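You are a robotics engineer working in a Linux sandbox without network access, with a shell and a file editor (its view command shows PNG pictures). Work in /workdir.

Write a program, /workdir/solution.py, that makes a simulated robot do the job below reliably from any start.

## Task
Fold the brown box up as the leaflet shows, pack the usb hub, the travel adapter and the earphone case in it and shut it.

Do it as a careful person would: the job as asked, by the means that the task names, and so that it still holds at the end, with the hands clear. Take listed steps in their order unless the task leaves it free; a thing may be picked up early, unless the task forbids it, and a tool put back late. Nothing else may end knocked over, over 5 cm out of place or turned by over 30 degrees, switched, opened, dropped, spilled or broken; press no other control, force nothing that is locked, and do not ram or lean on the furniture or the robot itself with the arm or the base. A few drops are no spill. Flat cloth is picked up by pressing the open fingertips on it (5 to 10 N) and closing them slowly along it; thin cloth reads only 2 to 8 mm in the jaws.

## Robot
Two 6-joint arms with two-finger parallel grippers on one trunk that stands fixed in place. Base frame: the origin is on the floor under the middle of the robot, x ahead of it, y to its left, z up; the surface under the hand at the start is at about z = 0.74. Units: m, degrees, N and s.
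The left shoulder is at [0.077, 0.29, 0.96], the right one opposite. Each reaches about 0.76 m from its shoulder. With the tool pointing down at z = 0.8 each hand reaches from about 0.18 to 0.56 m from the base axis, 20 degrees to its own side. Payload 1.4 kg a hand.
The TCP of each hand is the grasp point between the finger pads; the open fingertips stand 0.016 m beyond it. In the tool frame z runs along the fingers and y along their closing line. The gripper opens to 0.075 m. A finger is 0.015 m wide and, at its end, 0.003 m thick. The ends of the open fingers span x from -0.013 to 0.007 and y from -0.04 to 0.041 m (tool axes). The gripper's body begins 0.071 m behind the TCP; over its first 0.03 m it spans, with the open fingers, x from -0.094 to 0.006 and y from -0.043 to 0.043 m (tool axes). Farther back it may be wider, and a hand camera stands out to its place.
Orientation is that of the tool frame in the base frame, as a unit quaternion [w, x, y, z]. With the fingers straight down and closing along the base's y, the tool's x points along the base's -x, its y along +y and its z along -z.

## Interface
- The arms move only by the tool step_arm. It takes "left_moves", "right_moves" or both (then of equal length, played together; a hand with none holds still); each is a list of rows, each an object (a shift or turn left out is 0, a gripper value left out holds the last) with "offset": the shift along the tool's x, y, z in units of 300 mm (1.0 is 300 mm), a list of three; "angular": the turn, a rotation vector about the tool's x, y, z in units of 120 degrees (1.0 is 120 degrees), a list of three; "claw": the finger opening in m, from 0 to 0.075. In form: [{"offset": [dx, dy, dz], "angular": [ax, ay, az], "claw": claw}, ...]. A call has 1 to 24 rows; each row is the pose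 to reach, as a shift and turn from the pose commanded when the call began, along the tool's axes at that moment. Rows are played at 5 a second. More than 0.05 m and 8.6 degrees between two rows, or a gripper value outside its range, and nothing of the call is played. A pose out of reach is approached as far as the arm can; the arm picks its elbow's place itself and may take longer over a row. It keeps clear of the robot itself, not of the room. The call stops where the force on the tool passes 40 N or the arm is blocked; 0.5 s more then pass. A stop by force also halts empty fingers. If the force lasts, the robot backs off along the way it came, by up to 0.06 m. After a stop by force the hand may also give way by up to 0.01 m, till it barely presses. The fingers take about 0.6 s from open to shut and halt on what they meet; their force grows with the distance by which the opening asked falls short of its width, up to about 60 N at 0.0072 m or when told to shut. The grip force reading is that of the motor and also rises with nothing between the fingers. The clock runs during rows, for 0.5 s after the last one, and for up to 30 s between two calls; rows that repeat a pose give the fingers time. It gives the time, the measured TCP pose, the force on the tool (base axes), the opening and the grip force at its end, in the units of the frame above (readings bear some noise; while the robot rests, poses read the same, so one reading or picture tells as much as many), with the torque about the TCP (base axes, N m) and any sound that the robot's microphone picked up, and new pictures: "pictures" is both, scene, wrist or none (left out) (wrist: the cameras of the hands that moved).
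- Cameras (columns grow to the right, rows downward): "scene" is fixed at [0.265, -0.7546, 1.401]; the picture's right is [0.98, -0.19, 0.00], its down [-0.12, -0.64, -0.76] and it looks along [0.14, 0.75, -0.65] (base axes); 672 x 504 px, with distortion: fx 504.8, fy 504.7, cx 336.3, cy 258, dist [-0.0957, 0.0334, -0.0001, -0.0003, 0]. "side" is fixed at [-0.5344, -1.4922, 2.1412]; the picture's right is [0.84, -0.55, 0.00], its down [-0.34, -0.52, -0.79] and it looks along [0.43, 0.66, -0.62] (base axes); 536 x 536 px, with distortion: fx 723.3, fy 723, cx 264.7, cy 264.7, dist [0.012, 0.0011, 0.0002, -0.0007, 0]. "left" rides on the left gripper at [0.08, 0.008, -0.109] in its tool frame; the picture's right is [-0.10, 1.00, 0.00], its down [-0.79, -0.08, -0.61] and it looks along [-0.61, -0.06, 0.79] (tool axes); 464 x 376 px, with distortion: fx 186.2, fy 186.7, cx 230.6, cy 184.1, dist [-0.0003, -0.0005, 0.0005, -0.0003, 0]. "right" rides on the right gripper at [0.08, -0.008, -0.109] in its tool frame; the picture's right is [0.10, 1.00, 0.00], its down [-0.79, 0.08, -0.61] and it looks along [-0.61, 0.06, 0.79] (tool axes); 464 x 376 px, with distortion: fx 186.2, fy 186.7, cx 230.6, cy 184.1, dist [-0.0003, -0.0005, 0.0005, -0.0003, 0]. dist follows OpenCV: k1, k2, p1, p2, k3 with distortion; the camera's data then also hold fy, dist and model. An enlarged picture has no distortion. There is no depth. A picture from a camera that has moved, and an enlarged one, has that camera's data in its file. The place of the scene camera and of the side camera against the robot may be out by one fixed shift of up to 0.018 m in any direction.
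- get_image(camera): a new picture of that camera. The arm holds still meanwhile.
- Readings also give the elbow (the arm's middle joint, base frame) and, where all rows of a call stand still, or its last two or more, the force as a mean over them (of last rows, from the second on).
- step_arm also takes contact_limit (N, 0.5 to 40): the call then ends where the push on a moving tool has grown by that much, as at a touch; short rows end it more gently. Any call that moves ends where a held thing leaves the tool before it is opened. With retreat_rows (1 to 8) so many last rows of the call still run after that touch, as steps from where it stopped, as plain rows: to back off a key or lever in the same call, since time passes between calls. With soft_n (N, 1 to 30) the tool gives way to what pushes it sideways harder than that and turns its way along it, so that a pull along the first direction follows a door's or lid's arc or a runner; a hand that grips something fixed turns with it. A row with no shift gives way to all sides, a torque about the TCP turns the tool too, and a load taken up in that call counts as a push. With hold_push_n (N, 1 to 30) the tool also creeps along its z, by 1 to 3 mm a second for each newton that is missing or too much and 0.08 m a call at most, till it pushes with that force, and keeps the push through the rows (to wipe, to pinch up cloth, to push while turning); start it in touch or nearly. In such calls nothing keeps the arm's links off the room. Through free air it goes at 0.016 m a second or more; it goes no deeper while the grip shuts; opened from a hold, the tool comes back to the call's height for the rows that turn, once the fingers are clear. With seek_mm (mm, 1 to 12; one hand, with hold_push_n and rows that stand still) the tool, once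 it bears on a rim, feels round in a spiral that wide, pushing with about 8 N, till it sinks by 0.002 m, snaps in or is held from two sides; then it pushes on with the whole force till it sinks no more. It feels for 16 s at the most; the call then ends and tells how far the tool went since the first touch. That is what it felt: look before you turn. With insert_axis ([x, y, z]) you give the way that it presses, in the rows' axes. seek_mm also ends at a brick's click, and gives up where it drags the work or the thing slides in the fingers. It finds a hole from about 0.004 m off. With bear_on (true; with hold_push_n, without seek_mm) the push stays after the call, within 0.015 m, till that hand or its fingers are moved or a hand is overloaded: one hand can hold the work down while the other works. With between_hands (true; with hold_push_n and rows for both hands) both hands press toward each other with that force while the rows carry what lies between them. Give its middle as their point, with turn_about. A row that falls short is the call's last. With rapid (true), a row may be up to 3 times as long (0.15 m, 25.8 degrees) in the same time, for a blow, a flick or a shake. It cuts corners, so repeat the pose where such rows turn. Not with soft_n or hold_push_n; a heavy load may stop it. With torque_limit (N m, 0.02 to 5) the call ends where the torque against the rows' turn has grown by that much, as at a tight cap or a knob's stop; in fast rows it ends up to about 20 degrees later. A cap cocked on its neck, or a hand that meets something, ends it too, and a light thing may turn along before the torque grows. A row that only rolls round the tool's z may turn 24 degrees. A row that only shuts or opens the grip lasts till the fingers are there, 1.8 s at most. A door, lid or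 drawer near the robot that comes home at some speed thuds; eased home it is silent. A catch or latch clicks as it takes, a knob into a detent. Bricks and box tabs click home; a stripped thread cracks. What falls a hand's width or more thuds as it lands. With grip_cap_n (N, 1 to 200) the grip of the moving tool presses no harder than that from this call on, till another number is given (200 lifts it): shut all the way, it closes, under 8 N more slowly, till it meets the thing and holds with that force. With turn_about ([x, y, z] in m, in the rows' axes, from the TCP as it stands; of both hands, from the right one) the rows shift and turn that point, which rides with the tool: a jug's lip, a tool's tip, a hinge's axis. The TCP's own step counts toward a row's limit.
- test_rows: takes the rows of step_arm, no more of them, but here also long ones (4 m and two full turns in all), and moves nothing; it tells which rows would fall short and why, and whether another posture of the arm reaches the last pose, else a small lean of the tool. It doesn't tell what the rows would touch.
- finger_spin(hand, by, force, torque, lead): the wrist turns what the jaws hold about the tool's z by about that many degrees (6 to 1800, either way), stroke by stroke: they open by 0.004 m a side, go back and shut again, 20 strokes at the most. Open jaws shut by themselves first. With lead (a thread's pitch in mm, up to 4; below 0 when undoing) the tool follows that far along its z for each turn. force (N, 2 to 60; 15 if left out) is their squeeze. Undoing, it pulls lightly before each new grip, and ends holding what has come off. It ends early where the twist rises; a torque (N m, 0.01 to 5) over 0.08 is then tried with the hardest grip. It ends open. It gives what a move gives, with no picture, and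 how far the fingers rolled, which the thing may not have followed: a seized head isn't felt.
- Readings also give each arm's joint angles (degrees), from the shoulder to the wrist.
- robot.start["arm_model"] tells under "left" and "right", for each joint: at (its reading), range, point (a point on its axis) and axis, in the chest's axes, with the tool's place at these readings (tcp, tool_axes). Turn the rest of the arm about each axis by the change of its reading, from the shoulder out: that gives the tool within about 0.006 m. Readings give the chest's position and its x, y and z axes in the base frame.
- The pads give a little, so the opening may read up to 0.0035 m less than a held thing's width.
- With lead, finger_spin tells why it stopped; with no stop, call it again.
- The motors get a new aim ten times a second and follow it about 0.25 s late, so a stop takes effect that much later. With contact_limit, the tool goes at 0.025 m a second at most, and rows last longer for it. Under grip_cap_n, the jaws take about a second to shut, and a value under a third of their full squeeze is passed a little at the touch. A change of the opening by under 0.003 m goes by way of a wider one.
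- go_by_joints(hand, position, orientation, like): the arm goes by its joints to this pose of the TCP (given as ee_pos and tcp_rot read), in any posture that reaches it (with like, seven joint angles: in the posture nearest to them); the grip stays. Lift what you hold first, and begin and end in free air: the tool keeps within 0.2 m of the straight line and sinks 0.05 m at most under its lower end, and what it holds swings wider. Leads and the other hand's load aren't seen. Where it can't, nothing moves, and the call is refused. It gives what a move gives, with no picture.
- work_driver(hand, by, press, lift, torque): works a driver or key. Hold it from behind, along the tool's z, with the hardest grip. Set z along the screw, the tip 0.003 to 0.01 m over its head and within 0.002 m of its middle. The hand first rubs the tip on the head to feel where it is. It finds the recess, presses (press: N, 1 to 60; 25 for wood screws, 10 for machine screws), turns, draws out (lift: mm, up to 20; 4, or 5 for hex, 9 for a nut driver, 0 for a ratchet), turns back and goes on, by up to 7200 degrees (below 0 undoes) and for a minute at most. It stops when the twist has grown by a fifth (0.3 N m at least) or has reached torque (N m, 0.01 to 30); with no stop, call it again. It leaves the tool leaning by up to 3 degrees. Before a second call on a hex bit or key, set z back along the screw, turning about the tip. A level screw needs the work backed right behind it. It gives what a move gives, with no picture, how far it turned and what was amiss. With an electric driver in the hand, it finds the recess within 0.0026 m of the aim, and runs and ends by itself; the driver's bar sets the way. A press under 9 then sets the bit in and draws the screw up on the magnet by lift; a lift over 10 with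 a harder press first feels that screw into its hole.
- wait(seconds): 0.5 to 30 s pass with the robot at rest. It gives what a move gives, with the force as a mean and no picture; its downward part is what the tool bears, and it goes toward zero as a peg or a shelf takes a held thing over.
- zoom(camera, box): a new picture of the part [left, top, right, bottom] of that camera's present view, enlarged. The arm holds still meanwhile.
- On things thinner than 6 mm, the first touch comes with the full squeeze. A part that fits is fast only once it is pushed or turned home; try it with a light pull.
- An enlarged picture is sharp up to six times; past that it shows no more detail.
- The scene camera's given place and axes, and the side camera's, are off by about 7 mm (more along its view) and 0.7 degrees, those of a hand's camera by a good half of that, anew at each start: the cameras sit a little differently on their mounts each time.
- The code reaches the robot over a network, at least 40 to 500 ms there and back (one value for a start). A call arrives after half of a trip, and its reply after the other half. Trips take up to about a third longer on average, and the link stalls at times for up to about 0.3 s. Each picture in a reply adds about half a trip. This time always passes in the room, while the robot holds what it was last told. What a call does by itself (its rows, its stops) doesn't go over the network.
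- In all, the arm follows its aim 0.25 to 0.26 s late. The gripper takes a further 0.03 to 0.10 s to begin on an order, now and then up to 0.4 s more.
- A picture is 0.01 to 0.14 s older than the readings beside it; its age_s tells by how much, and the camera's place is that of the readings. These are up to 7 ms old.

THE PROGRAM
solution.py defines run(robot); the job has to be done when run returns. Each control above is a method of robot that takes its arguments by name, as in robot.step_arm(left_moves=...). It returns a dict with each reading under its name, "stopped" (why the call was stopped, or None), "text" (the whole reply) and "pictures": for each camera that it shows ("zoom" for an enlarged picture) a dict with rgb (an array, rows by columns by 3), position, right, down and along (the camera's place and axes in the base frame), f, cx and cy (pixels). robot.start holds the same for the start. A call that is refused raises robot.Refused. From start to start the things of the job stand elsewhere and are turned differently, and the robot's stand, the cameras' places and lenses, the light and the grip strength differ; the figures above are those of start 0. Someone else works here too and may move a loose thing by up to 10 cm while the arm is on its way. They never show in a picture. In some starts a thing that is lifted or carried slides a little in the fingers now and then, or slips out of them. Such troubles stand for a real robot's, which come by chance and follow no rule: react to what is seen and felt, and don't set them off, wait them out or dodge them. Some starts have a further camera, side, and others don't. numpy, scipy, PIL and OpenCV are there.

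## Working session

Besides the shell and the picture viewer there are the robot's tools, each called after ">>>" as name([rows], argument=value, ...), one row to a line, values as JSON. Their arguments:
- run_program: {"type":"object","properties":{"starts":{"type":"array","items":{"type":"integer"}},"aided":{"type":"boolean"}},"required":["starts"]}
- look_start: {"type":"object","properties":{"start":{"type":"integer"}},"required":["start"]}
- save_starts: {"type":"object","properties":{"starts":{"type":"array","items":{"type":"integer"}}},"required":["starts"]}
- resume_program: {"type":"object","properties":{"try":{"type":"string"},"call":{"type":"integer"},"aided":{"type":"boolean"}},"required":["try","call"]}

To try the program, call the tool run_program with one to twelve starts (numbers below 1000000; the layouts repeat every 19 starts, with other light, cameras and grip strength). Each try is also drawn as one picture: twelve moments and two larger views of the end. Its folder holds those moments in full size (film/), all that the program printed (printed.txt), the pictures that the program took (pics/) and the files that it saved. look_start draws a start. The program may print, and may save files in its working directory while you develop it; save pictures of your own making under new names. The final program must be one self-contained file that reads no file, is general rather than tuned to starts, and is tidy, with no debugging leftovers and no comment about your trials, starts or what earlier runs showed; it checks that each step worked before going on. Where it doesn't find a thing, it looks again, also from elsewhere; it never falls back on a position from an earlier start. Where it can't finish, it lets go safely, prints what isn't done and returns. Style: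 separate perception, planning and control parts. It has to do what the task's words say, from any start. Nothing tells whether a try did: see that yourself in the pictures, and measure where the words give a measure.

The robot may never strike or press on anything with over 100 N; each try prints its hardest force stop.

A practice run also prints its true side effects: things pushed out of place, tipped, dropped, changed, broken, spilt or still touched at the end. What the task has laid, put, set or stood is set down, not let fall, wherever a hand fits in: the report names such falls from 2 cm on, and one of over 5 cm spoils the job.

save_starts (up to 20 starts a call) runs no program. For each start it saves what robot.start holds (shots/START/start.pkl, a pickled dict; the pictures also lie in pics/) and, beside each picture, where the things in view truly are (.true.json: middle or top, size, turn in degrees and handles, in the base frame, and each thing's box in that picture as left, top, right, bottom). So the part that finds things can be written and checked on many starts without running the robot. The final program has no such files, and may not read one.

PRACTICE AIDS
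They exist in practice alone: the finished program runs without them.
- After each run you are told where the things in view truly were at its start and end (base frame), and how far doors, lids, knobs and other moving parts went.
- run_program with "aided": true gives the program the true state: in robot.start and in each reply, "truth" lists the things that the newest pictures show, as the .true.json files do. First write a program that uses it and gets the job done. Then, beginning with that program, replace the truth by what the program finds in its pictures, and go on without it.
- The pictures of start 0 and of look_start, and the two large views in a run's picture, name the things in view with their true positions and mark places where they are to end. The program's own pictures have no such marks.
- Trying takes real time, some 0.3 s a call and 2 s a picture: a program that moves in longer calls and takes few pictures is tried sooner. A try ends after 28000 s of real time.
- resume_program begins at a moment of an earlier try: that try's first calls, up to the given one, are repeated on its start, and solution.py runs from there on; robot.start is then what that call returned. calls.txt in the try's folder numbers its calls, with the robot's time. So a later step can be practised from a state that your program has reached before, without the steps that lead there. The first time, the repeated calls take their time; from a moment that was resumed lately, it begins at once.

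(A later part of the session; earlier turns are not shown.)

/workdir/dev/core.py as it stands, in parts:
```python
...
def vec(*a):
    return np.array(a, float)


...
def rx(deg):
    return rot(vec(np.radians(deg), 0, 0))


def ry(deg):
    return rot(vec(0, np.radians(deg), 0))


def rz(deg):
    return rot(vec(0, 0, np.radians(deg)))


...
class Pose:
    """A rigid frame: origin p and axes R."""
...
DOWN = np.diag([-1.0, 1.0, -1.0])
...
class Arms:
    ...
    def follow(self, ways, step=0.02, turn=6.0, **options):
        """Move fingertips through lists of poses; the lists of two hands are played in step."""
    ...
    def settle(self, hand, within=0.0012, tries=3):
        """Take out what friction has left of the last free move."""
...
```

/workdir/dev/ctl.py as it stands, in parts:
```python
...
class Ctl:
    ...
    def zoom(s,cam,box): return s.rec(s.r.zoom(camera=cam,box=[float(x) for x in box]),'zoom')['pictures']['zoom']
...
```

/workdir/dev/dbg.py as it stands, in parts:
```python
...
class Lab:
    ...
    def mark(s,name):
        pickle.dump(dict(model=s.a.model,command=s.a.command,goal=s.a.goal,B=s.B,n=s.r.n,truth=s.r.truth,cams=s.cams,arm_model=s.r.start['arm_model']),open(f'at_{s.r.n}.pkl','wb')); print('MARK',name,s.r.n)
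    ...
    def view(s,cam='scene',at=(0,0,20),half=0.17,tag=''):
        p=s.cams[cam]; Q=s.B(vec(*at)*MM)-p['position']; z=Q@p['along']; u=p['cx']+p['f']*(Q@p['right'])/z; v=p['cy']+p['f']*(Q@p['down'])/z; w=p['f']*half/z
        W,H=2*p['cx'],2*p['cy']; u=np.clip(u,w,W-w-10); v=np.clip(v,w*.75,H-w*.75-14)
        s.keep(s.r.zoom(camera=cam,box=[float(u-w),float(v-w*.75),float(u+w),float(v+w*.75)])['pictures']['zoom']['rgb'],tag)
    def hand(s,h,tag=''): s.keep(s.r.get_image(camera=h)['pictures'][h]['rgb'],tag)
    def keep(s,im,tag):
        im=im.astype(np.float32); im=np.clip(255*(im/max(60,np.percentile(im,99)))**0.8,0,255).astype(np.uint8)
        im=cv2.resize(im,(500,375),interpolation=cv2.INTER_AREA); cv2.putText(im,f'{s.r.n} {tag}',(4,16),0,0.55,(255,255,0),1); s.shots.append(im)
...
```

```bash
cd /workdir; head -c 2500 runs/011_start0/printed.txt; python3 - <<'E'
import pickle
s=pickle.load(open('shots/0/start.pkl','rb'))
print(s['arm_model']['left'])
E
```

```text
  MSG 3 left hand out of reach, approached as far as the arm can: row 16 (row 16: the arm would meet the robot's body; short by 0.006 m and 3.0 degrees)
[3] : l [-136.9   61.4   84. ] e[ 5.1 11.4 14. ] F[0 0 1] w0.0 r [ 22.2 -72.6  69.4] e[-7.8 -7.6  9.4] F[-1  1  1] w0.0 box [0.357, -0.037, 0.741] -6 tilt 0 
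[4] : l [-137.8   61.8   28. ] e[ 4.2 11.8 13. ] F[1 1 1] w0.0 r [ 22.2 -72.   25.2] e[-7.8 -7.  10.2] F[-1  1  1] w0.0 box [0.357, -0.037, 0.741] -6 tilt 0 
  MSG 5 left hand out of reach, approached as far as the arm can: row 1 (row 1: the arm would meet the robot's body; short by 0.004 m and 1.0 degrees)
  MSG 6 left hand out of reach, approached as far as the arm can: row 1 (row 1: the arm would meet the robot's body; short by 0.004 m and 1.0 degrees)
  MSG 7 left hand out of reach, approached as far as the arm can: row 1 (row 1: the arm would meet the robot's body; short by 0.004 m and 1.0 degrees)
[10] : l [-137.9   61.7   27.5] e[ 4.1 11.7 12.5] F[0 1 0] w0.0 r [ 27.1 -71.8  14.3] e[-2.9 -6.8 -0.7] F[-1 -1  0] w0.0 box [0.357, -0.037, 0.741] -6 tilt 0 
[12] : l [-120.4   65.5   31.6] e[21.6 15.5 34.6] F[0 1 0] w0.0 r [ 21.  -71.6   2.3] e[-9.  -6.6 14.3] F[ 0 -2  4] w0.0 box [0.357, -0.037, 0.741] -6 tilt 0 
MARK down 12
[14] : l [-106.1   65.    34.6] e[22.  15.  35.6] F[0 2 0] w0.0 r [ 21.  -71.5   2.2] e[-9.  -6.5 14.2] F[ 1 -1  7] w0.0 box [0.357, -0.037, 0.741] -6 tilt 0 
[16] : l [-99.4  63.9  51.1] e[26.5 13.9 39.2] F[ 1 -2 -2] w0.0 r [ 21.  -71.4   2.1] e[-9.  -6.4 14.1] F[ 0 -2  8] w0.0 box [0.357, -0.037, 0.741] -6 tilt 0 
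[18] : l [-98.4  68.7  58.9] e[22.9 18.7 35.9] F[ 0  0 -2] w0.0 r [ 20.9 -71.4   2.1] e[-9.1 -6.4 14.1] F[ 1 -2  8] w0.0 box [0.357, -0.037, 0.741] -6 tilt 0 
[20] : l [-85.1  75.2  62.6] e[19.9 25.2 34.6] F[-2  1  0] w0.0 r [ 20.9 -71.4   2.1] e[-9.1 -6.4 14.1] F[ 1 -3  8] w0.0 box [0.357, -0.037, 0.741] -6 tilt 0 
[22] : l [-65.5  79.8  62.1] e[19.5 29.8 34.1] F[-2  2  0] w0.0 r [ 21.  -71.3   2.1] e[-9.  -6.3 14.1] F[ 1 -2  8] w0.0 box [0.357, -0.037, 0.741] -6 tilt 0 
[24] : l [-112.6   64.4   63. ] e[22.4 14.4 35. ] F[ 1 -1 -1] w0.0 r [ 21.  -71.2   2.1] e[-9.  -6.2 14.1] F[ 0 -2  9] w0.0 box [0.357, -0.037, 0.741] -6 tilt 0 
[26] : l [-112.6   64.4   63. ] e[22.4 14.4 35. ] F[ 1 -1 -1] w0.0 r [ 21.  -71.2   2.1] e[-9.  -6.2 14.1] F[ 0 -2  9] w0.0 box [0.357, -0.037, 0.741] -6 tilt 0 
[28] : l [-45.7  85.5  61.9] e[19.3 35.5 33.9] F[-2  2  0] w0.0 r [ 20.7 -70.9   2. ] e[-9.3 -5.9 14. ] F[ 0 -2  9] w0.0 box [0.{'at': [29.66, 12.89, 0.0, 86.53, 79.67, 89.44, 28.92], 'range': [[-148.0, 173.0], [-88.0, 118.0], [0.0, 0.0], [2.0, 175.0], [-88.0, 88.0], [2.0, 178.0], [-118.0, 118.0]], 'point': [[0.06, 0.3, -0.0409], [0.0774, 0.2901, 0.0], [0.0774, 0.2901, 0.0], [0.1286, 0.2609, 0.2573], [0.3471, 0.1365, 0.2764], [0.3825, 0.1164, 0.2031], [0.3485, 0.1353, 0.1671]], 'axis': [[0.0, 0.0, -1.0], [0.4948, 0.869, 0.0], [0.0, 0.0, 0.0], [0.4948, 0.869, 0.0], [0.4948, 0.869, 0.0], [0.8689, -0.4947, 0.0158], [-0.0089, 0.0164, 0.9998]], 'slides': [False, False, False, False, False, False, False], 'tcp': [0.3056, 0.1338, 0.0358], 'tool_axes': [[-0.9999, 0.0129, -0.0091], [0.0131, 0.9998, -0.0163], [0.0089, -0.0164, -0.9998]]}
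```

View /workdir/runs/011_start0/film.png

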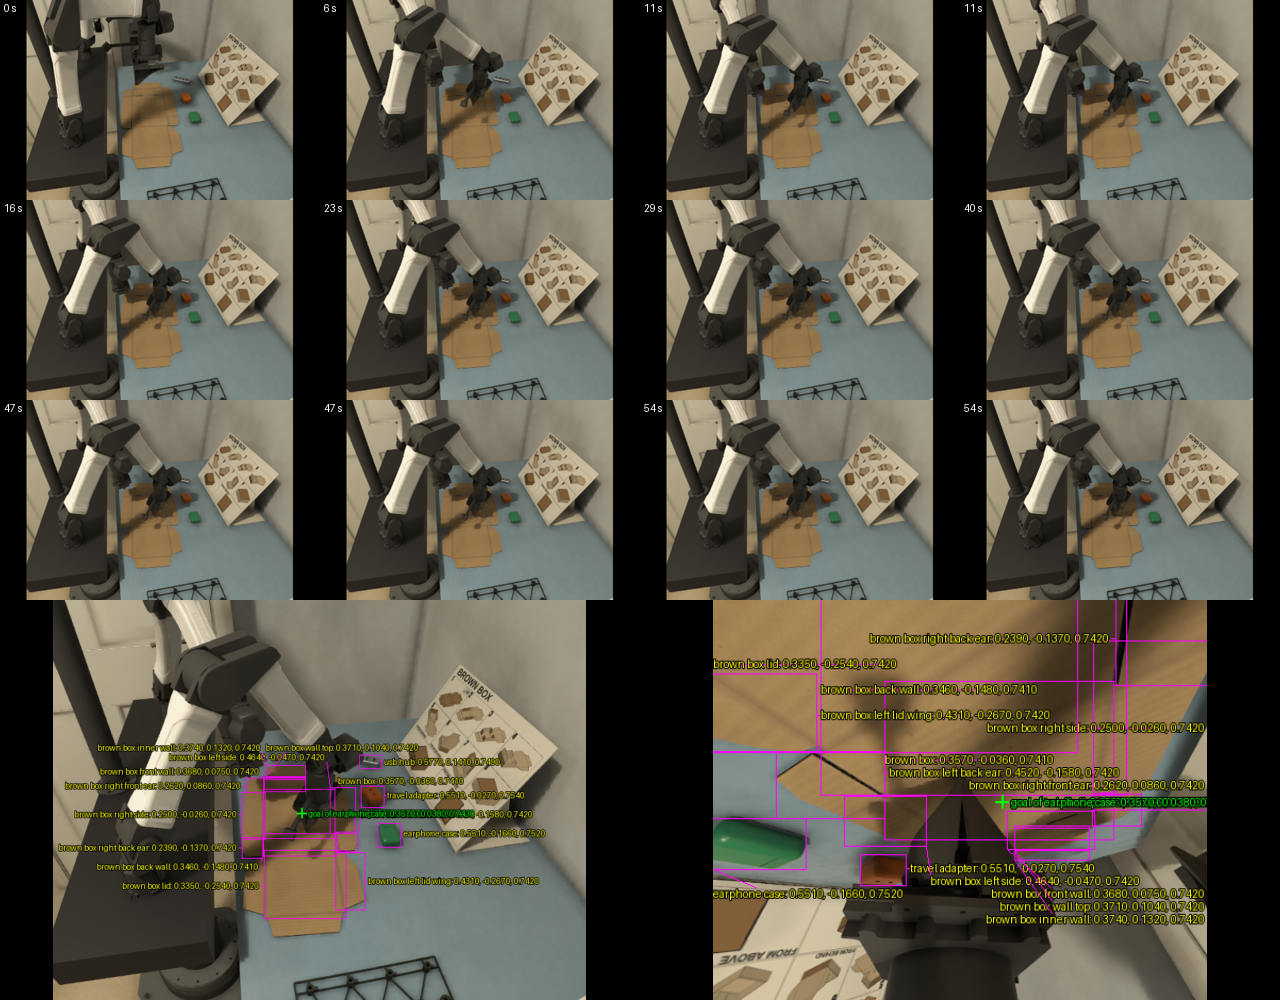

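```bash
cd /workdir/dev; cat > exp.py <<'E'
from dbg import *
@guarded
def run(robot,keep):
    L=Lab(robot,0); keep.append(L); a=L.a
    RH=rx(20)@rz(60)@DOWN
    RS=ry(-6)@rz(-90)@DOWN
    P=L.P
    def F(x,y,z): return P(x,y,z,RS)*Pose(vec(0,SG*0.0375,0),np.eye(3))
    SG=np.sign((RS@vec(0,1,0))[0]); print(SG)
    def say(t): L.view(tag=t); L.say(t,('left',))
    a.follow({'right':P(30,-65,60,RH),'left':F(-142,50,70)},claw={'left':0.075,'right':0}); L.say()
    a.follow({'right':P(30,-65,15,RH),'left':F(-142,50,15)}); L.say()
    a.settle('left'); a.settle('right'); L.say()
    a.follow({'right':P(30,-65,-12,RH),'left':F(-142,50,-3)},step=0.006); say('down')
    L.mark('down')
    a.follow({'left':F(-126,50,-1)},step=0.004,touching=('left',)); say('push')
    for ang in (15,30):
        t=np.radians(ang)
        a.follow({'left':F(-81.5-44*np.cos(t),50,44*np.sin(t))},step=0.004,touching=('left',)); say(str(ang))
    for X in (-105,-85):
        a.follow({'left':F(X,50,28)},step=0.006,touching=('left',)); say(str(X))
    a.follow({'left':F(-135,50,28)},step=0.01); say('back')
    L.r.wait(seconds=10); say('wait')
    for X in (-65,-50):
        a.follow({'left':[F(-100,50,28),F(X,50,28)]},step=0.01); say(str(X))
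        a.follow({'left':F(-125,50,28)},step=0.01); say('back')
    L.mark('end')
E
```

```text
(no output)
```

>>> run_program(starts=[0], aided=true)

```text
start 0: the program ran to its end; ended at 51 s after 34 calls; force stops 0; side effects: kit box is still touched; picture: runs/012_start0/film.png
truly, at the start (base frame, m): brown box middle [0.357, -0.037, 0.741], turned 174.0 degrees; usb hub middle [0.577, 0.141, 0.749], turned -31.0 degrees; brown box inside top [0.357, -0.039, 0.743], turned 174.0 degrees; travel adapter middle [0.551, -0.027, 0.754], turned 99.0 degrees; earphone case middle [0.551, -0.166, 0.752], turned 84.0 degrees; brown box right front ear middle [0.262, 0.085, 0.741], turned to -0.0 degrees (shut 90.0, open 0.0); brown box back wall middle [0.346, -0.149, 0.741], turned to -0.0 degrees (shut 90.0, open 0.0); brown box inner wall middle [0.374, 0.131, 0.741], turned to -0.0 degrees (shut 90.0, open 0.0); brown box wall top middle [0.371, 0.103, 0.741], turned to -0.0 degrees (shut 90.0, open 0.0); brown box right back ear middle [0.239, -0.138, 0.741], turned to 0.0 degrees (shut 90.0, open 0.0); brown box front wall middle [0.368, 0.074, 0.741], turned to -0.0 degrees (shut 90.0, open 0.0); brown box lid middle [0.335, -0.256, 0.741], turned to 0.0 degrees (shut 90.0, open 0.0); brown box right lid wing middle [0.238, -0.249, 0.741], turned to 0.0 degrees (shut 90.0, open 0.0); brown box right side middle [0.25, -0.027, 0.741], turned to -0.0 degrees (shut 90.0, open 0.0); brown box left back ear middle [0.452, -0.159, 0.741], turned to 0.0 degrees (shut 90.0, open 0.0); brown box left lid wing middle [0.431, -0.269, 0.741], turned to 0.0 degrees (shut 90.0, open 0.0)
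truly, at the end (base frame, m): brown box middle [0.357, -0.037, 0.741], turned 174.0 degrees; usb hub middle [0.577, 0.141, 0.749], turned -31.0 degrees; brown box inside top [0.357, -0.039, 0.743], turned 174.0 degrees; travel adapter middle [0.551, -0.027, 0.754], turned 99.0 degrees; earphone case middle [0.551, -0.166, 0.752], turned 84.0 degrees; brown box back wall middle [0.346, -0.149, 0.741], turned to 0.1 degrees (shut 90.0, open 0.0); brown box right side middle [0.251, -0.026, 0.742], turned to 0.1 degrees (shut 90.0, open 0.0); brown box right front ear middle [0.262, 0.086, 0.742], turned to -0.0 degrees (shut 90.0, open 0.0); brown box left back ear middle [0.453, -0.159, 0.742], turned to 0.1 degrees (shut 90.0, open 0.0); brown box left side middle [0.464, -0.048, 0.742], turned to 0.1 degrees (shut 90.0, open 0.0); brown box right back ear middle [0.24, -0.138, 0.742], turned to 0.1 degrees (shut 90.0, open 0.0); brown box front wall middle [0.369, 0.075, 0.742], turned to -0.0 degrees (shut 90.0, open 0.0); brown box lid middle [0.335, -0.255, 0.742], turned to -0.1 degrees (shut 90.0, open 0.0); brown box wall top middle [0.372, 0.103, 0.742], turned to -0.0 degrees (shut 90.0, open 0.0); brown box left lid wing middle [0.431, -0.268, 0.741], turned to 0.0 degrees (shut 90.0, open 0.0); brown box inner wall middle [0.374, 0.132, 0.742], turned to -0.0 degrees (shut 90.0, open 0.0)
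truly, parts that move: brown box right front ear turns from 90 (shut) to 0 (open) degrees: -0 at the start, -0 to -0 on the way, -0 at the end; brown box back wall turns from 90 (shut) to 0 (open) degrees: -0 at the start, -0 to 0.1 on the way, 0.1 at the end; brown box inner wall turns from 90 (shut) to 0 (open) degrees: -0 at the start, -0 to -0 on the way, -0 at the end; brown box wall top turns from 90 (shut) to 0 (open) degrees: -0 at the start, -0 to -0 on the way, -0 at the end; brown box right back ear turns from 90 (shut) to 0 (open) degrees: 0 at the start, 0 to 0.1 on the way, 0.1 at the end; brown box front wall turns from 90 (shut) to 0 (open) degrees: -0 at the start, -0 to -0 on the way, -0 at the end; brown box lid turns from 90 (shut) to 0 (open) degrees: 0 at the start, -0.1 to 0 on the way, -0.1 at the end; brown box right lid wing turns from 90 (shut) to 0 (open) degrees: 0 at the start, 0 to 0 on the way, 0 at the end
1.0
[3] : l [-106.1   50.7   73. ] e[-1.4  0.7 -0.9] F[0 0 1] w75.0 r [ 27.4 -68.4  58.2] e[-2.6 -3.4 -1.8] F[0 1 1] w0.0 box [0.357, -0.037, 0.741] -6 tilt 0 
[4] : l [-105.8   50.6   17.7] e[-1.1  0.6 -1.2] F[1 1 1] w75.0 r [ 28.2 -66.3  14.4] e[-1.8 -1.3 -0.6] F[0 1 1] w0.0 box [0.357, -0.037, 0.741] -6 tilt 0 
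[10] : l [-105.3   49.9   19.2] e[-0.6 -0.1  0.3] F[ 0  0 -2] w75.0 r [ 29.4 -65.5  15.8] e[-0.6 -0.5  0.8] F[ 3  1 -1] w0.0 box [0.357, -0.037, 0.741] -6 tilt 0 
[12] down: l [-106.7   50.8    2.6] e[-2.   0.8  1.7] F[ 1 -1  6] w75.0 box [0.357, -0.037, 0.741] -6 tilt 0 
MARK down 12
[14] push: l [-94.   51.7   2.1] e[-5.3  1.7 -0.8] F[-2  2  1] w75.0 box [0.357, -0.037, 0.741] -6 tilt 0 
[16] 15: l [-89.4  49.8  13. ] e[-2.7 -0.2 -2.3] F[ 0 -1 -1] w75.0 box [0.357, -0.037, 0.741] -6 tilt 0 
[18] 30: l [-84.6  50.3  23.6] e[-2.3  0.3 -2.3] F[-1  0 -1] w75.0 box [0.357, -0.037, 0.741] -6 tilt 0 
[20] -105: l [-68.2  49.4  33.2] e[-0.4 -0.6  1.3] F[-1  2  0] w75.0 box [0.357, -0.037, 0.741] -6 tilt 0 
[22] -85: l [-48.7  49.   33.1] e[-1.  -1.   1.2] F[-1  1  0] w75.0 box [0.357, -0.037, 0.741] -6 tilt 0 
[24] back: l [-98.5  51.5  29.8] e[-0.8  1.5 -2.2] F[ 1 -2  0] w75.0 box [0.357, -0.037, 0.741] -6 tilt 0 
[26] wait: l [-98.5  51.5  29.8] e[-0.8  1.5 -2.2] F[ 1 -2  0] w75.0 box [0.357, -0.037, 0.741] -6 tilt 0 
  MSG 27 left hand out of reach, approached as far as the arm can: row 8 (row 8: the arm would meet the other arm; short by 0.003 m and 0.0 degrees)
[28] -65: l [-39.2  50.1  33.1] e[-11.5   0.1   1.2] F[-1  3  0] w75.0 box [0.357, -0.037, 0.741] -6 tilt 0 
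[30] back: l [-103.2   51.1   28.3] e[-15.5   1.1  -3.6] F[ 1 -1 -1] w75.0 box [0.357, -0.037, 0.741] -6 tilt 0 
  MSG 31 left hand out of reach, approached as far as the arm can: row 9 (row 9: the arm would meet the other arm; short by 0.006 m and 0.0 degrees)
[32] -50: l [-38.7  51.2  32.4] e[-25.9   1.2   0.5] F[-2  1  0] w75.0 box [0.357, -0.037, 0.741] -6 tilt 0 
[34] back: l [-117.9   49.4   30.9] e[-30.2  -0.6  -1. ] F[ 2 -2 -1] w75.0 box [0.357, -0.037, 0.741] -6 tilt 0 
MARK end 34
```

View /workdir/pics/last.png

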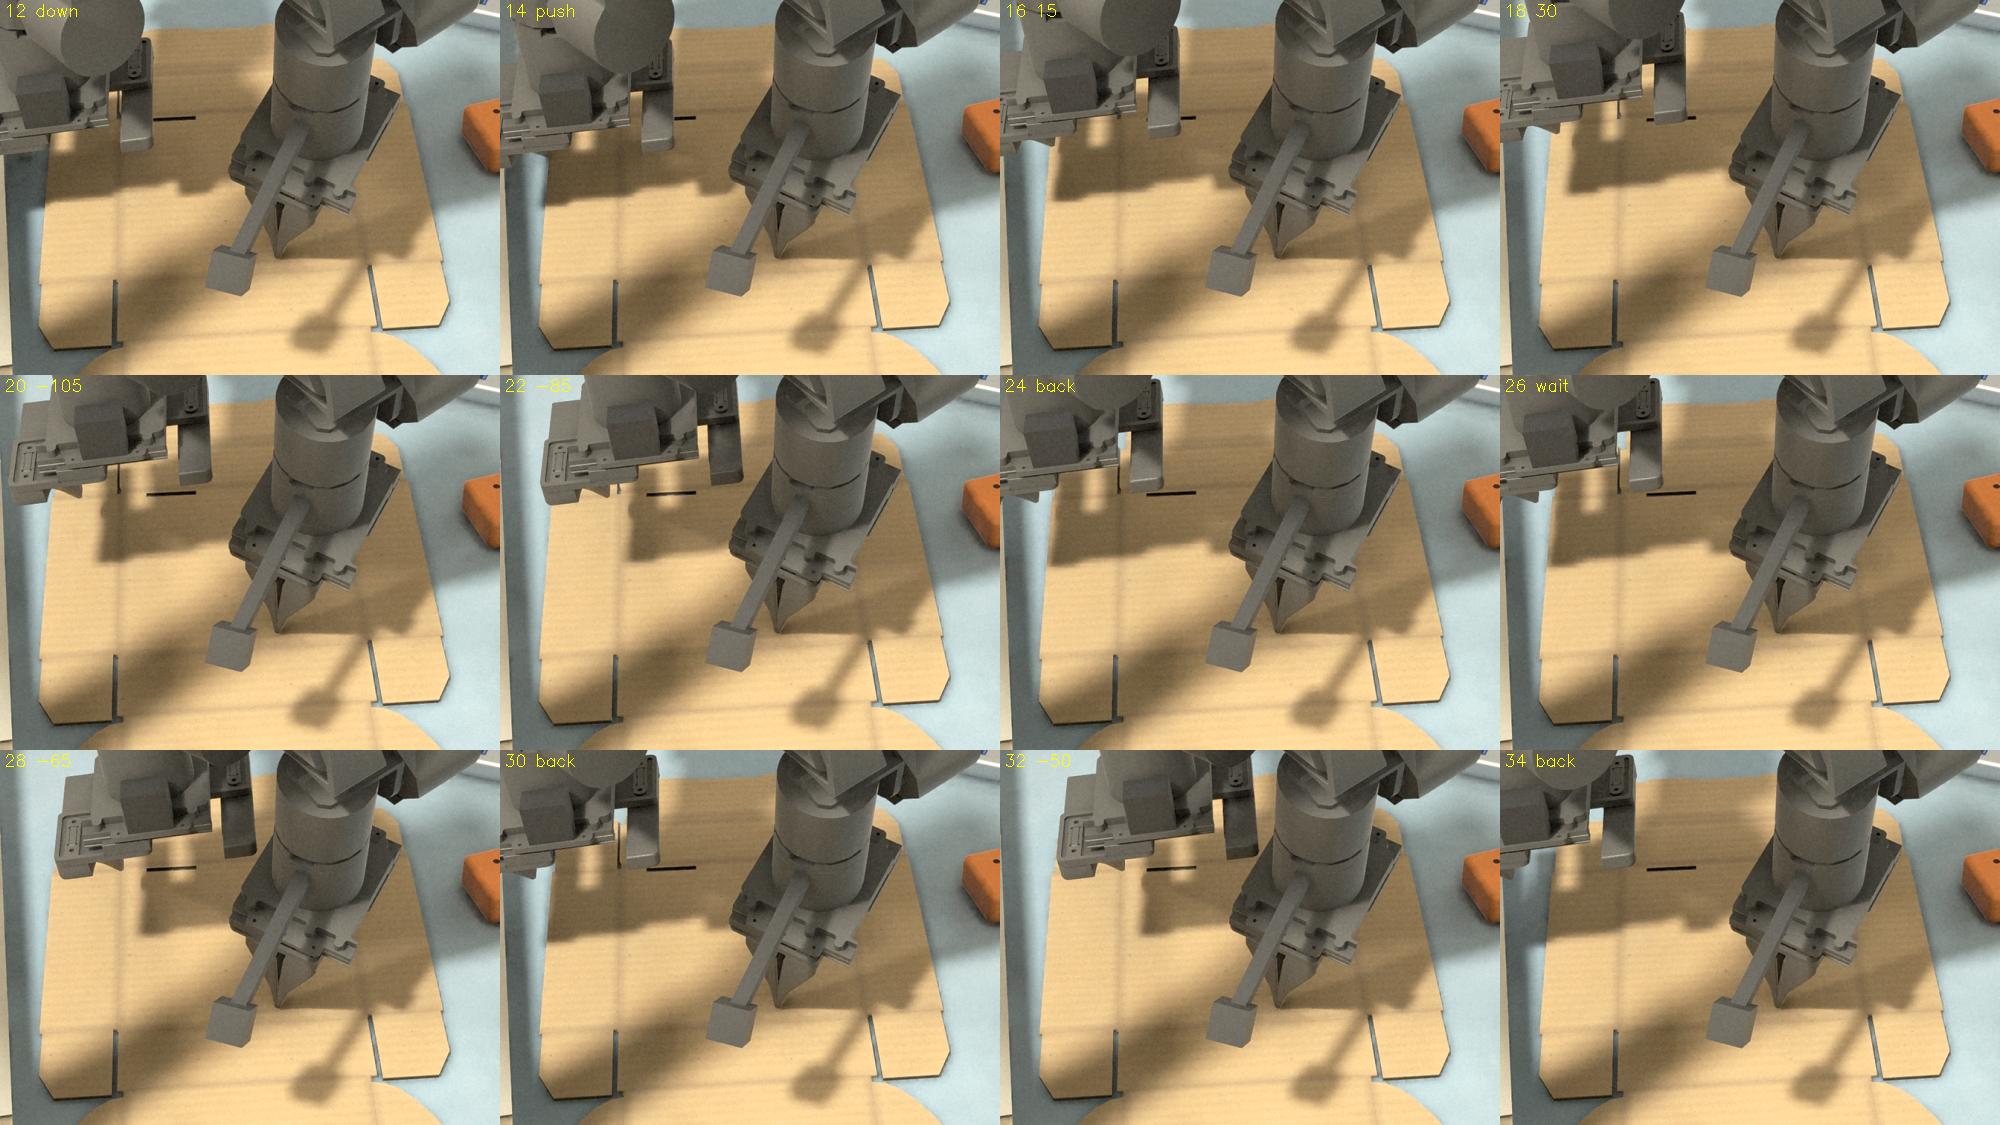

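```bash
cd /workdir/dev; python3 - <<'E'
s=open('dbg.py').read()
s=s.replace("""    def keep(s,im,tag):""","""    def hz(s,h,box,tag=''): s.keep(s.r.zoom(camera=h,box=[float(b) for b in box])['pictures']['zoom']['rgb'],tag)
    def keep(s,im,tag):""")
open('dbg.py','w').write(s)
E
cat > exp.py <<'E'
from dbg import *
@guarded
def run(robot,keep):
    L=Lab(robot,resume='/workdir/runs/012_start0/at_12.pkl'); keep.append(L); a=L.a
    RS=ry(-6)@rz(-90)@DOWN
    P=L.P
    def F(x,y,z): return P(x,y,z,RS)*Pose(vec(0,0.0375,0),np.eye(3))
    def say(t): L.hz('left',(130,150,250,240),t); L.say(t,('left',))
    L.hand('left'); say('down')
    for X in (-126,-120,-112):
        a.follow({'left':F(X,50,-2)},step=0.004,touching=('left',)); say('push')
    for z in (2,6,10,15,20,26):
        a.follow({'left':F(-112,50,z)},step=0.002,touching=('left',)); say(str(z))
    L.view()
    L.mark('end')
E
```

```text
(no output)
```

>>> resume_program(try="012_start0", call=12, aided=true)

```text
start 0: the program ran to its end; ended at 35 s after 21 calls; force stops 0; side effects: kit box is still touched; picture: runs/013_start0/film.png
truly, at the start (base frame, m): brown box middle [0.357, -0.037, 0.741], turned 174.0 degrees; usb hub middle [0.577, 0.141, 0.749], turned -31.0 degrees; brown box inside top [0.357, -0.039, 0.743], turned 174.0 degrees; travel adapter middle [0.551, -0.027, 0.754], turned 99.0 degrees; earphone case middle [0.551, -0.166, 0.752], turned 84.0 degrees; brown box right front ear middle [0.262, 0.085, 0.741], turned to -0.0 degrees (shut 90.0, open 0.0); brown box back wall middle [0.346, -0.149, 0.741], turned to -0.0 degrees (shut 90.0, open 0.0); brown box inner wall middle [0.374, 0.131, 0.741], turned to -0.0 degrees (shut 90.0, open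 0.0); brown box wall top middle [0.371, 0.103, 0.741], turned to -0.0 degrees (shut 90.0, open 0.0); brown box right back ear middle [0.239, -0.138, 0.741], turned to 0.0 degrees (shut 90.0, open 0.0); brown box front wall middle [0.368, 0.074, 0.741], turned to -0.0 degrees (shut 90.0, open 0.0); brown box lid middle [0.335, -0.256, 0.741], turned to 0.0 degrees (shut 90.0, open 0.0); brown box right lid wing middle [0.238, -0.249, 0.741], turned to 0.0 degrees (shut 90.0, open 0.0); brown box right side middle [0.25, -0.027, 0.741], turned to -0.0 degrees (shut 90.0, open 0.0); brown box left back ear middle [0.452, -0.159, 0.741], turned to 0.0 degrees (shut 90.0, open 0.0); brown box left lid wing middle [0.431, -0.269, 0.741], turned to 0.0 degrees (shut 90.0, open 0.0)
truly, at the end (base frame, m): brown box middle [0.36, -0.036, 0.741], turned 173.0 degrees; usb hub middle [0.577, 0.141, 0.749], turned -31.0 degrees; brown box inside top [0.36, -0.038, 0.743], turned 173.0 degrees; travel adapter middle [0.551, -0.027, 0.754], turned 99.0 degrees; earphone case middle [0.551, -0.166, 0.752], turned 84.0 degrees; brown box back wall middle [0.347, -0.148, 0.741], turned to 0.1 degrees (shut 90.0, open 0.0); brown box right side middle [0.253, -0.024, 0.742], turned to 1.4 degrees (shut 90.0, open 0.0); brown box right front ear middle [0.267, 0.088, 0.742], turned to -0.0 degrees (shut 90.0, open 0.0); brown box left back ear middle [0.453, -0.16, 0.742], turned to 0.1 degrees (shut 90.0, open 0.0); brown box left side middle [0.466, -0.049, 0.742], turned to 0.1 degrees (shut 90.0, open 0.0); brown box front wall middle [0.373, 0.075, 0.742], turned to -0.0 degrees (shut 90.0, open 0.0); brown box wall top middle [0.376, 0.104, 0.742], turned to -0.0 degrees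 (shut 90.0, open 0.0); brown box right back ear middle [0.24, -0.135, 0.742], turned to 0.0 degrees (shut 90.0, open 0.0); brown box lid middle [0.334, -0.254, 0.742], turned to -0.1 degrees (shut 90.0, open 0.0); brown box inner wall middle [0.38, 0.132, 0.742], turned to -0.0 degrees (shut 90.0, open 0.0); brown box left lid wing middle [0.43, -0.269, 0.742], turned to 0.0 degrees (shut 90.0, open 0.0)
truly, parts that move: brown box right front ear turns from 90 (shut) to 0 (open) degrees: -0 at the start, -0 to -0 on the way, -0 at the end; brown box back wall turns from 90 (shut) to 0 (open) degrees: -0 at the start, -0 to 0.1 on the way, 0.1 at the end; brown box inner wall turns from 90 (shut) to 0 (open) degrees: -0 at the start, -0 to -0 on the way, -0 at the end; brown box wall top turns from 90 (shut) to 0 (open) degrees: -0 at the start, -0 to -0 on the way, -0 at the end; brown box right back ear turns from 90 (shut) to 0 (open) degrees: 0 at the start, 0 to 0 on the way, 0 at the end; brown box front wall turns from 90 (shut) to 0 (open) degrees: -0 at the start, -0 to -0 on the way, -0 at the end; brown box lid turns from 90 (shut) to 0 (open) degrees: 0 at the start, -0.1 to 0 on the way, -0.1 at the end; brown box right lid wing turns from 90 (shut) to 0 (open) degrees: 0 at the start, 0 to 0 on the way, 0 at the end
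  MSG 13 taken
[14] down: l [-106.7   51.     2.9] e[-2.  1.  2.] F[1 0 6] w75.0 box [0.357, -0.037, 0.741] -6 tilt 0 
[16] push: l [-94.2  53.2   1.8] e[-5.5  3.2 -0.1] F[-2  2  0] w75.0 box [0.357, -0.037, 0.741] -6 tilt 0 
[18] push: l [-94.   53.1   1.1] e[-11.3   3.1  -0.9] F[-4  1  1] w75.0 box [0.357, -0.037, 0.741] -6 tilt 0 
[20] push: l [-92.   55.6   0.4] e[-17.3   5.6  -1.5] F[-4  2  1] w75.0 box [0.359, -0.037, 0.741] -6 tilt 0 
[22] 2: l [-91.2  56.1   2.9] e[-16.5   6.1  -3. ] F[-2  0 -1] w75.0 box [0.36, -0.037, 0.741] -7 tilt 0 Rs=2
[24] 6: l [-87.2  54.    7.6] e[-12.5   4.   -2.4] F[ 0 -1 -1] w75.0 box [0.36, -0.036, 0.741] -7 tilt 0 Rs=1
[26] 10: l [-84.1  50.7  11.2] e[-9.4  0.7 -2.7] F[-1  0 -1] w75.0 box [0.36, -0.036, 0.741] -7 tilt 0 Rs=1
[28] 15: l [-82.3  48.5  15. ] e[-7.6 -1.5 -3.9] F[ 0  0 -1] w75.0 box [0.36, -0.036, 0.741] -7 tilt 0 Rs=1
[30] 20: l [-81.1  47.9  19.6] e[-6.4 -2.1 -4.3] F[-1  0  0] w75.0 box [0.36, -0.036, 0.741] -7 tilt 0 Rs=1
[32] 26: l [-80.8  47.3  26. ] e[-6.1 -2.7 -3.9] F[ 0 -1 -1] w75.0 box [0.36, -0.036, 0.741] -7 tilt 0 Rs=1
MARK end 33
```

View /workdir/pics/last.png

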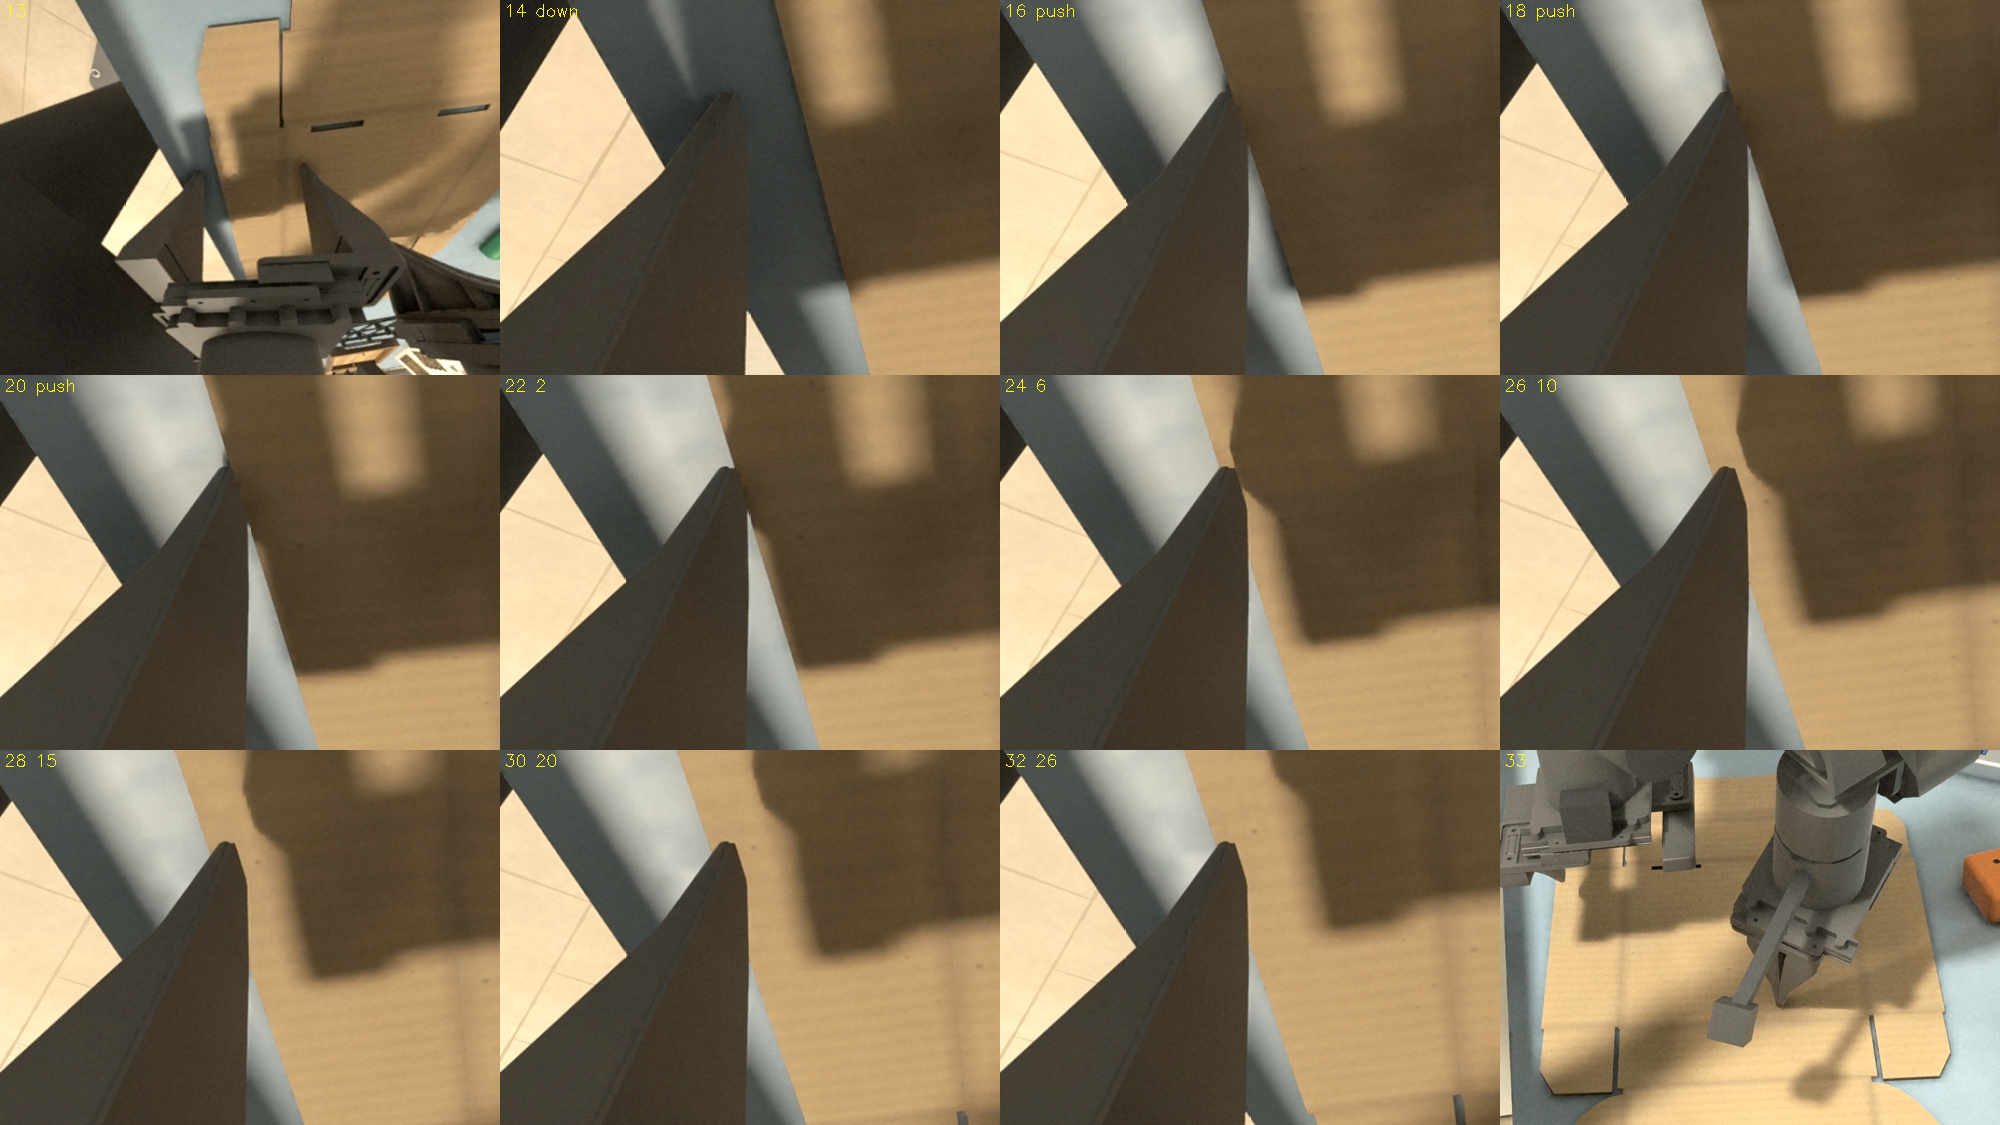

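```bash
cd /workdir/dev; cat > exp.py <<'E'
from dbg import *
@guarded
def run(robot,keep):
    L=Lab(robot,0); keep.append(L); a=L.a
    RH=rx(25)@rz(90)@DOWN
    RS=ry(-6)@rz(-90)@rz(0)@DOWN
    P=L.P
    def F(x,y,z): return P(x,y,z,RS)*Pose(vec(0,0.0375,0),np.eye(3))
    def say(t): L.hz('left',(130,150,250,240),t); L.say(t)
    a.follow({'right':P(45,-20,60,RH),'left':F(-142,20,70)},claw={'left':0.075,'right':0.06}); L.say()
    a.follow({'right':P(45,-20,12,RH),'left':F(-142,20,12)}); L.say()
    a.follow({'right':P(45,-20,-35,RH),'left':F(-142,20,-3)},step=0.006); say('down'); L.view()
    L.mark('down')
    a.follow({'left':F(-100,20,-3)},step=0.006,touching=('left',)); say('push')
    for z in (4,10,18,26):
        a.follow({'left':F(-98,20,z)},step=0.004,touching=('left',)); say(str(z))
    L.view()
    L.mark('end')
E
```

```text
(no output)
```

>>> run_program(starts=[0], aided=true)

```text
start 0: the program ran to its end; ended at 17 s after 18 calls; force stops 0; side effects: none; picture: runs/014_start0/film.png
truly, at the start (base frame, m): brown box middle [0.357, -0.037, 0.741], turned 174.0 degrees; usb hub middle [0.577, 0.141, 0.749], turned -31.0 degrees; brown box inside top [0.357, -0.039, 0.743], turned 174.0 degrees; travel adapter middle [0.551, -0.027, 0.754], turned 99.0 degrees; earphone case middle [0.551, -0.166, 0.752], turned 84.0 degrees; brown box right front ear middle [0.262, 0.085, 0.741], turned to -0.0 degrees (shut 90.0, open 0.0); brown box back wall middle [0.346, -0.149, 0.741], turned to -0.0 degrees (shut 90.0, open 0.0); brown box inner wall middle [0.374, 0.131, 0.741], turned to -0.0 degrees (shut 90.0, open 0.0); brown box wall top middle [0.371, 0.103, 0.741], turned to -0.0 degrees (shut 90.0, open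 0.0); brown box right back ear middle [0.239, -0.138, 0.741], turned to 0.0 degrees (shut 90.0, open 0.0); brown box front wall middle [0.368, 0.074, 0.741], turned to -0.0 degrees (shut 90.0, open 0.0); brown box lid middle [0.335, -0.256, 0.741], turned to 0.0 degrees (shut 90.0, open 0.0); brown box right lid wing middle [0.238, -0.249, 0.741], turned to 0.0 degrees (shut 90.0, open 0.0); brown box right side middle [0.25, -0.027, 0.741], turned to -0.0 degrees (shut 90.0, open 0.0); brown box left back ear middle [0.452, -0.159, 0.741], turned to 0.0 degrees (shut 90.0, open 0.0); brown box left lid wing middle [0.431, -0.269, 0.741], turned to 0.0 degrees (shut 90.0, open 0.0)
truly, at the end (base frame, m): brown box middle [0.357, -0.037, 0.741], turned 174.0 degrees; usb hub middle [0.577, 0.141, 0.749], turned -31.0 degrees; brown box inside top [0.357, -0.039, 0.743], turned 174.0 degrees; travel adapter middle [0.551, -0.027, 0.754], turned 99.0 degrees; earphone case middle [0.551, -0.166, 0.752], turned 84.0 degrees; brown box back wall middle [0.346, -0.149, 0.741], turned to -0.0 degrees (shut 90.0, open 0.0); brown box right front ear middle [0.262, 0.085, 0.741], turned to -0.0 degrees (shut 90.0, open 0.0); brown box right side middle [0.25, -0.027, 0.741], turned to -0.0 degrees (shut 90.0, open 0.0); brown box right back ear middle [0.239, -0.138, 0.741], turned to 0.0 degrees (shut 90.0, open 0.0); brown box front wall middle [0.368, 0.074, 0.741], turned to -0.0 degrees (shut 90.0, open 0.0); brown box wall top middle [0.371, 0.103, 0.741], turned to -0.0 degrees (shut 90.0, open 0.0); brown box left back ear middle [0.452, -0.159, 0.741], turned to 0.0 degrees (shut 90.0, open 0.0); brown box left side middle [0.464, -0.048, 0.741], turned to -0.0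 degrees (shut 90.0, open 0.0); brown box inner wall middle [0.374, 0.131, 0.741], turned to -0.0 degrees (shut 90.0, open 0.0); brown box lid middle [0.335, -0.256, 0.741], turned to 0.0 degrees (shut 90.0, open 0.0); brown box right lid wing middle [0.238, -0.249, 0.741], turned to 0.0 degrees (shut 90.0, open 0.0)
truly, parts that move: brown box right front ear turns from 90 (shut) to 0 (open) degrees: -0 at the start, -0 to -0 on the way, -0 at the end; brown box back wall turns from 90 (shut) to 0 (open) degrees: -0 at the start, -0 to -0 on the way, -0 at the end; brown box inner wall turns from 90 (shut) to 0 (open) degrees: -0 at the start, -0 to -0 on the way, -0 at the end; brown box wall top turns from 90 (shut) to 0 (open) degrees: -0 at the start, -0 to -0 on the way, -0 at the end; brown box right back ear turns from 90 (shut) to 0 (open) degrees: 0 at the start, 0 to 0 on the way, 0 at the end; brown box front wall turns from 90 (shut) to 0 (open) degrees: -0 at the start, -0 to -0 on the way, -0 at the end; brown box lid turns from 90 (shut) to 0 (open) degrees: 0 at the start, 0 to 0 on the way, 0 at the end; brown box right lid wing turns from 90 (shut) to 0 (open) degrees: 0 at the start, 0 to 0 on the way, 0 at the end
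] e[10.1 45.6 50. ] F[0 0 1] w75.0 r [  9.5 -57.5 121.7] e[-35.5 -37.5  61.7] F[0 0 1] w60.1 box [0.357, -0.037, 0.741] -6 tilt 0 
  MSG 4 left hand out of reach, approached as far as the arm can: row 10 (row 10: the arm would meet the other arm; short by 0.009 m and 3.0 degrees)
  MSG 4 right hand out of reach, approached as far as the arm can: row 10 (row 10: the arm would meet the other arm; short by 0.011 m and 4.0 degrees)
[4] : l [-96.1  70.7 111.5] e[ 8.6 50.7 95.6] F[1 2 1] w75.0 r [-16.2 -58.6 109.8] e[-61.2 -38.6  97.8] F[-1  1  2] w60.1 box [0.357, -0.037, 0.741] -6 tilt 0 
  MSG 5 left hand out of reach, approached as far as the arm can: row 10 (row 10: the arm would meet the other arm; short by 0.007 m and 2.0 degrees)
[6] down: l [-98.7  74.7 116. ] e[  6.   54.7 115.1] F[1 2 2] w75.0 r [-23.1 -67.  103.6] e[-68.1 -47.  138.6] F[ 0 -1  1] w60.1 box [0.357, -0.037, 0.741] -6 tilt 0 
MARK down 7
  MSG 8 left hand out of reach, approached as far as the arm can: row 1 (row 1: the arm would meet the other arm; short by 0.012 m and 1.0 degrees)
[9] push: l [-98.3  77.4 115. ] e[-35.6  57.4 114.1] F[0 0 1] w75.0 r [-19.3 -65.9 102.8] e[-64.3 -45.9 137.8] F[ 0 -1  1] w59.8 box [0.357, -0.037, 0.741] -6 tilt 0 
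  MSG 10 left hand out of reach, approached as far as the arm can: row 1 (row 1: the arm would meet the other arm; short by 0.02 m and 3.0 degrees)
[11] 4: l [-98.3  77.5 114.9] e[-37.6  57.5 107. ] F[0 2 1] w75.0 r [-19.2 -65.9 102.8] e[-64.2 -45.9 137.8] F[ 0 -1  1] w60.1 box [0.357, -0.037, 0.741] -6 tilt 0 
  MSG 12 left hand out of reach, approached as far as the arm can: row 3 (row 3: the arm would meet the other arm; short by 0.006 m and 0.0 degrees)
[13] 10: l [-98.3  77.5 114.8] e[-37.6  57.5 100.9] F[0 1 1] w75.0 r [-19.2 -65.9 102.4] e[-64.2 -45.9 137.4] F[ 0 -1  0] w60.1 box [0.357, -0.037, 0.741] -6 tilt 0 
  MSG 14 left hand out of reach, approached as far as the arm can: row 3 (row 3: the arm would meet the other arm; short by 0.004 m and 0.0 degrees)
[15] 18: l [-98.3  77.7 114. ] e[-37.6  57.7  92.1] F[0 1 0] w75.0 r [-18.5 -65.3 102.4] e[-63.5 -45.3 137.4] F[0 0 1] w60.1 box [0.357, -0.037, 0.741] -6 tilt 0 
  MSG 16 left hand out of reach, approached as far as the arm can: row 3 (row 3: the arm would meet the other arm; short by 0.004 m and 0.0 degrees)
[17] 26: l [-98.4  77.8 113.9] e[-37.7  57.8  84. ] F[0 0 0] w75.0 r [-18.3 -65.  102.4] e[-63.3 -45.  137.4] F[0 0 1] w60.1 box [0.357, -0.037, 0.741] -6 tilt 0 
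MARK end 18
```

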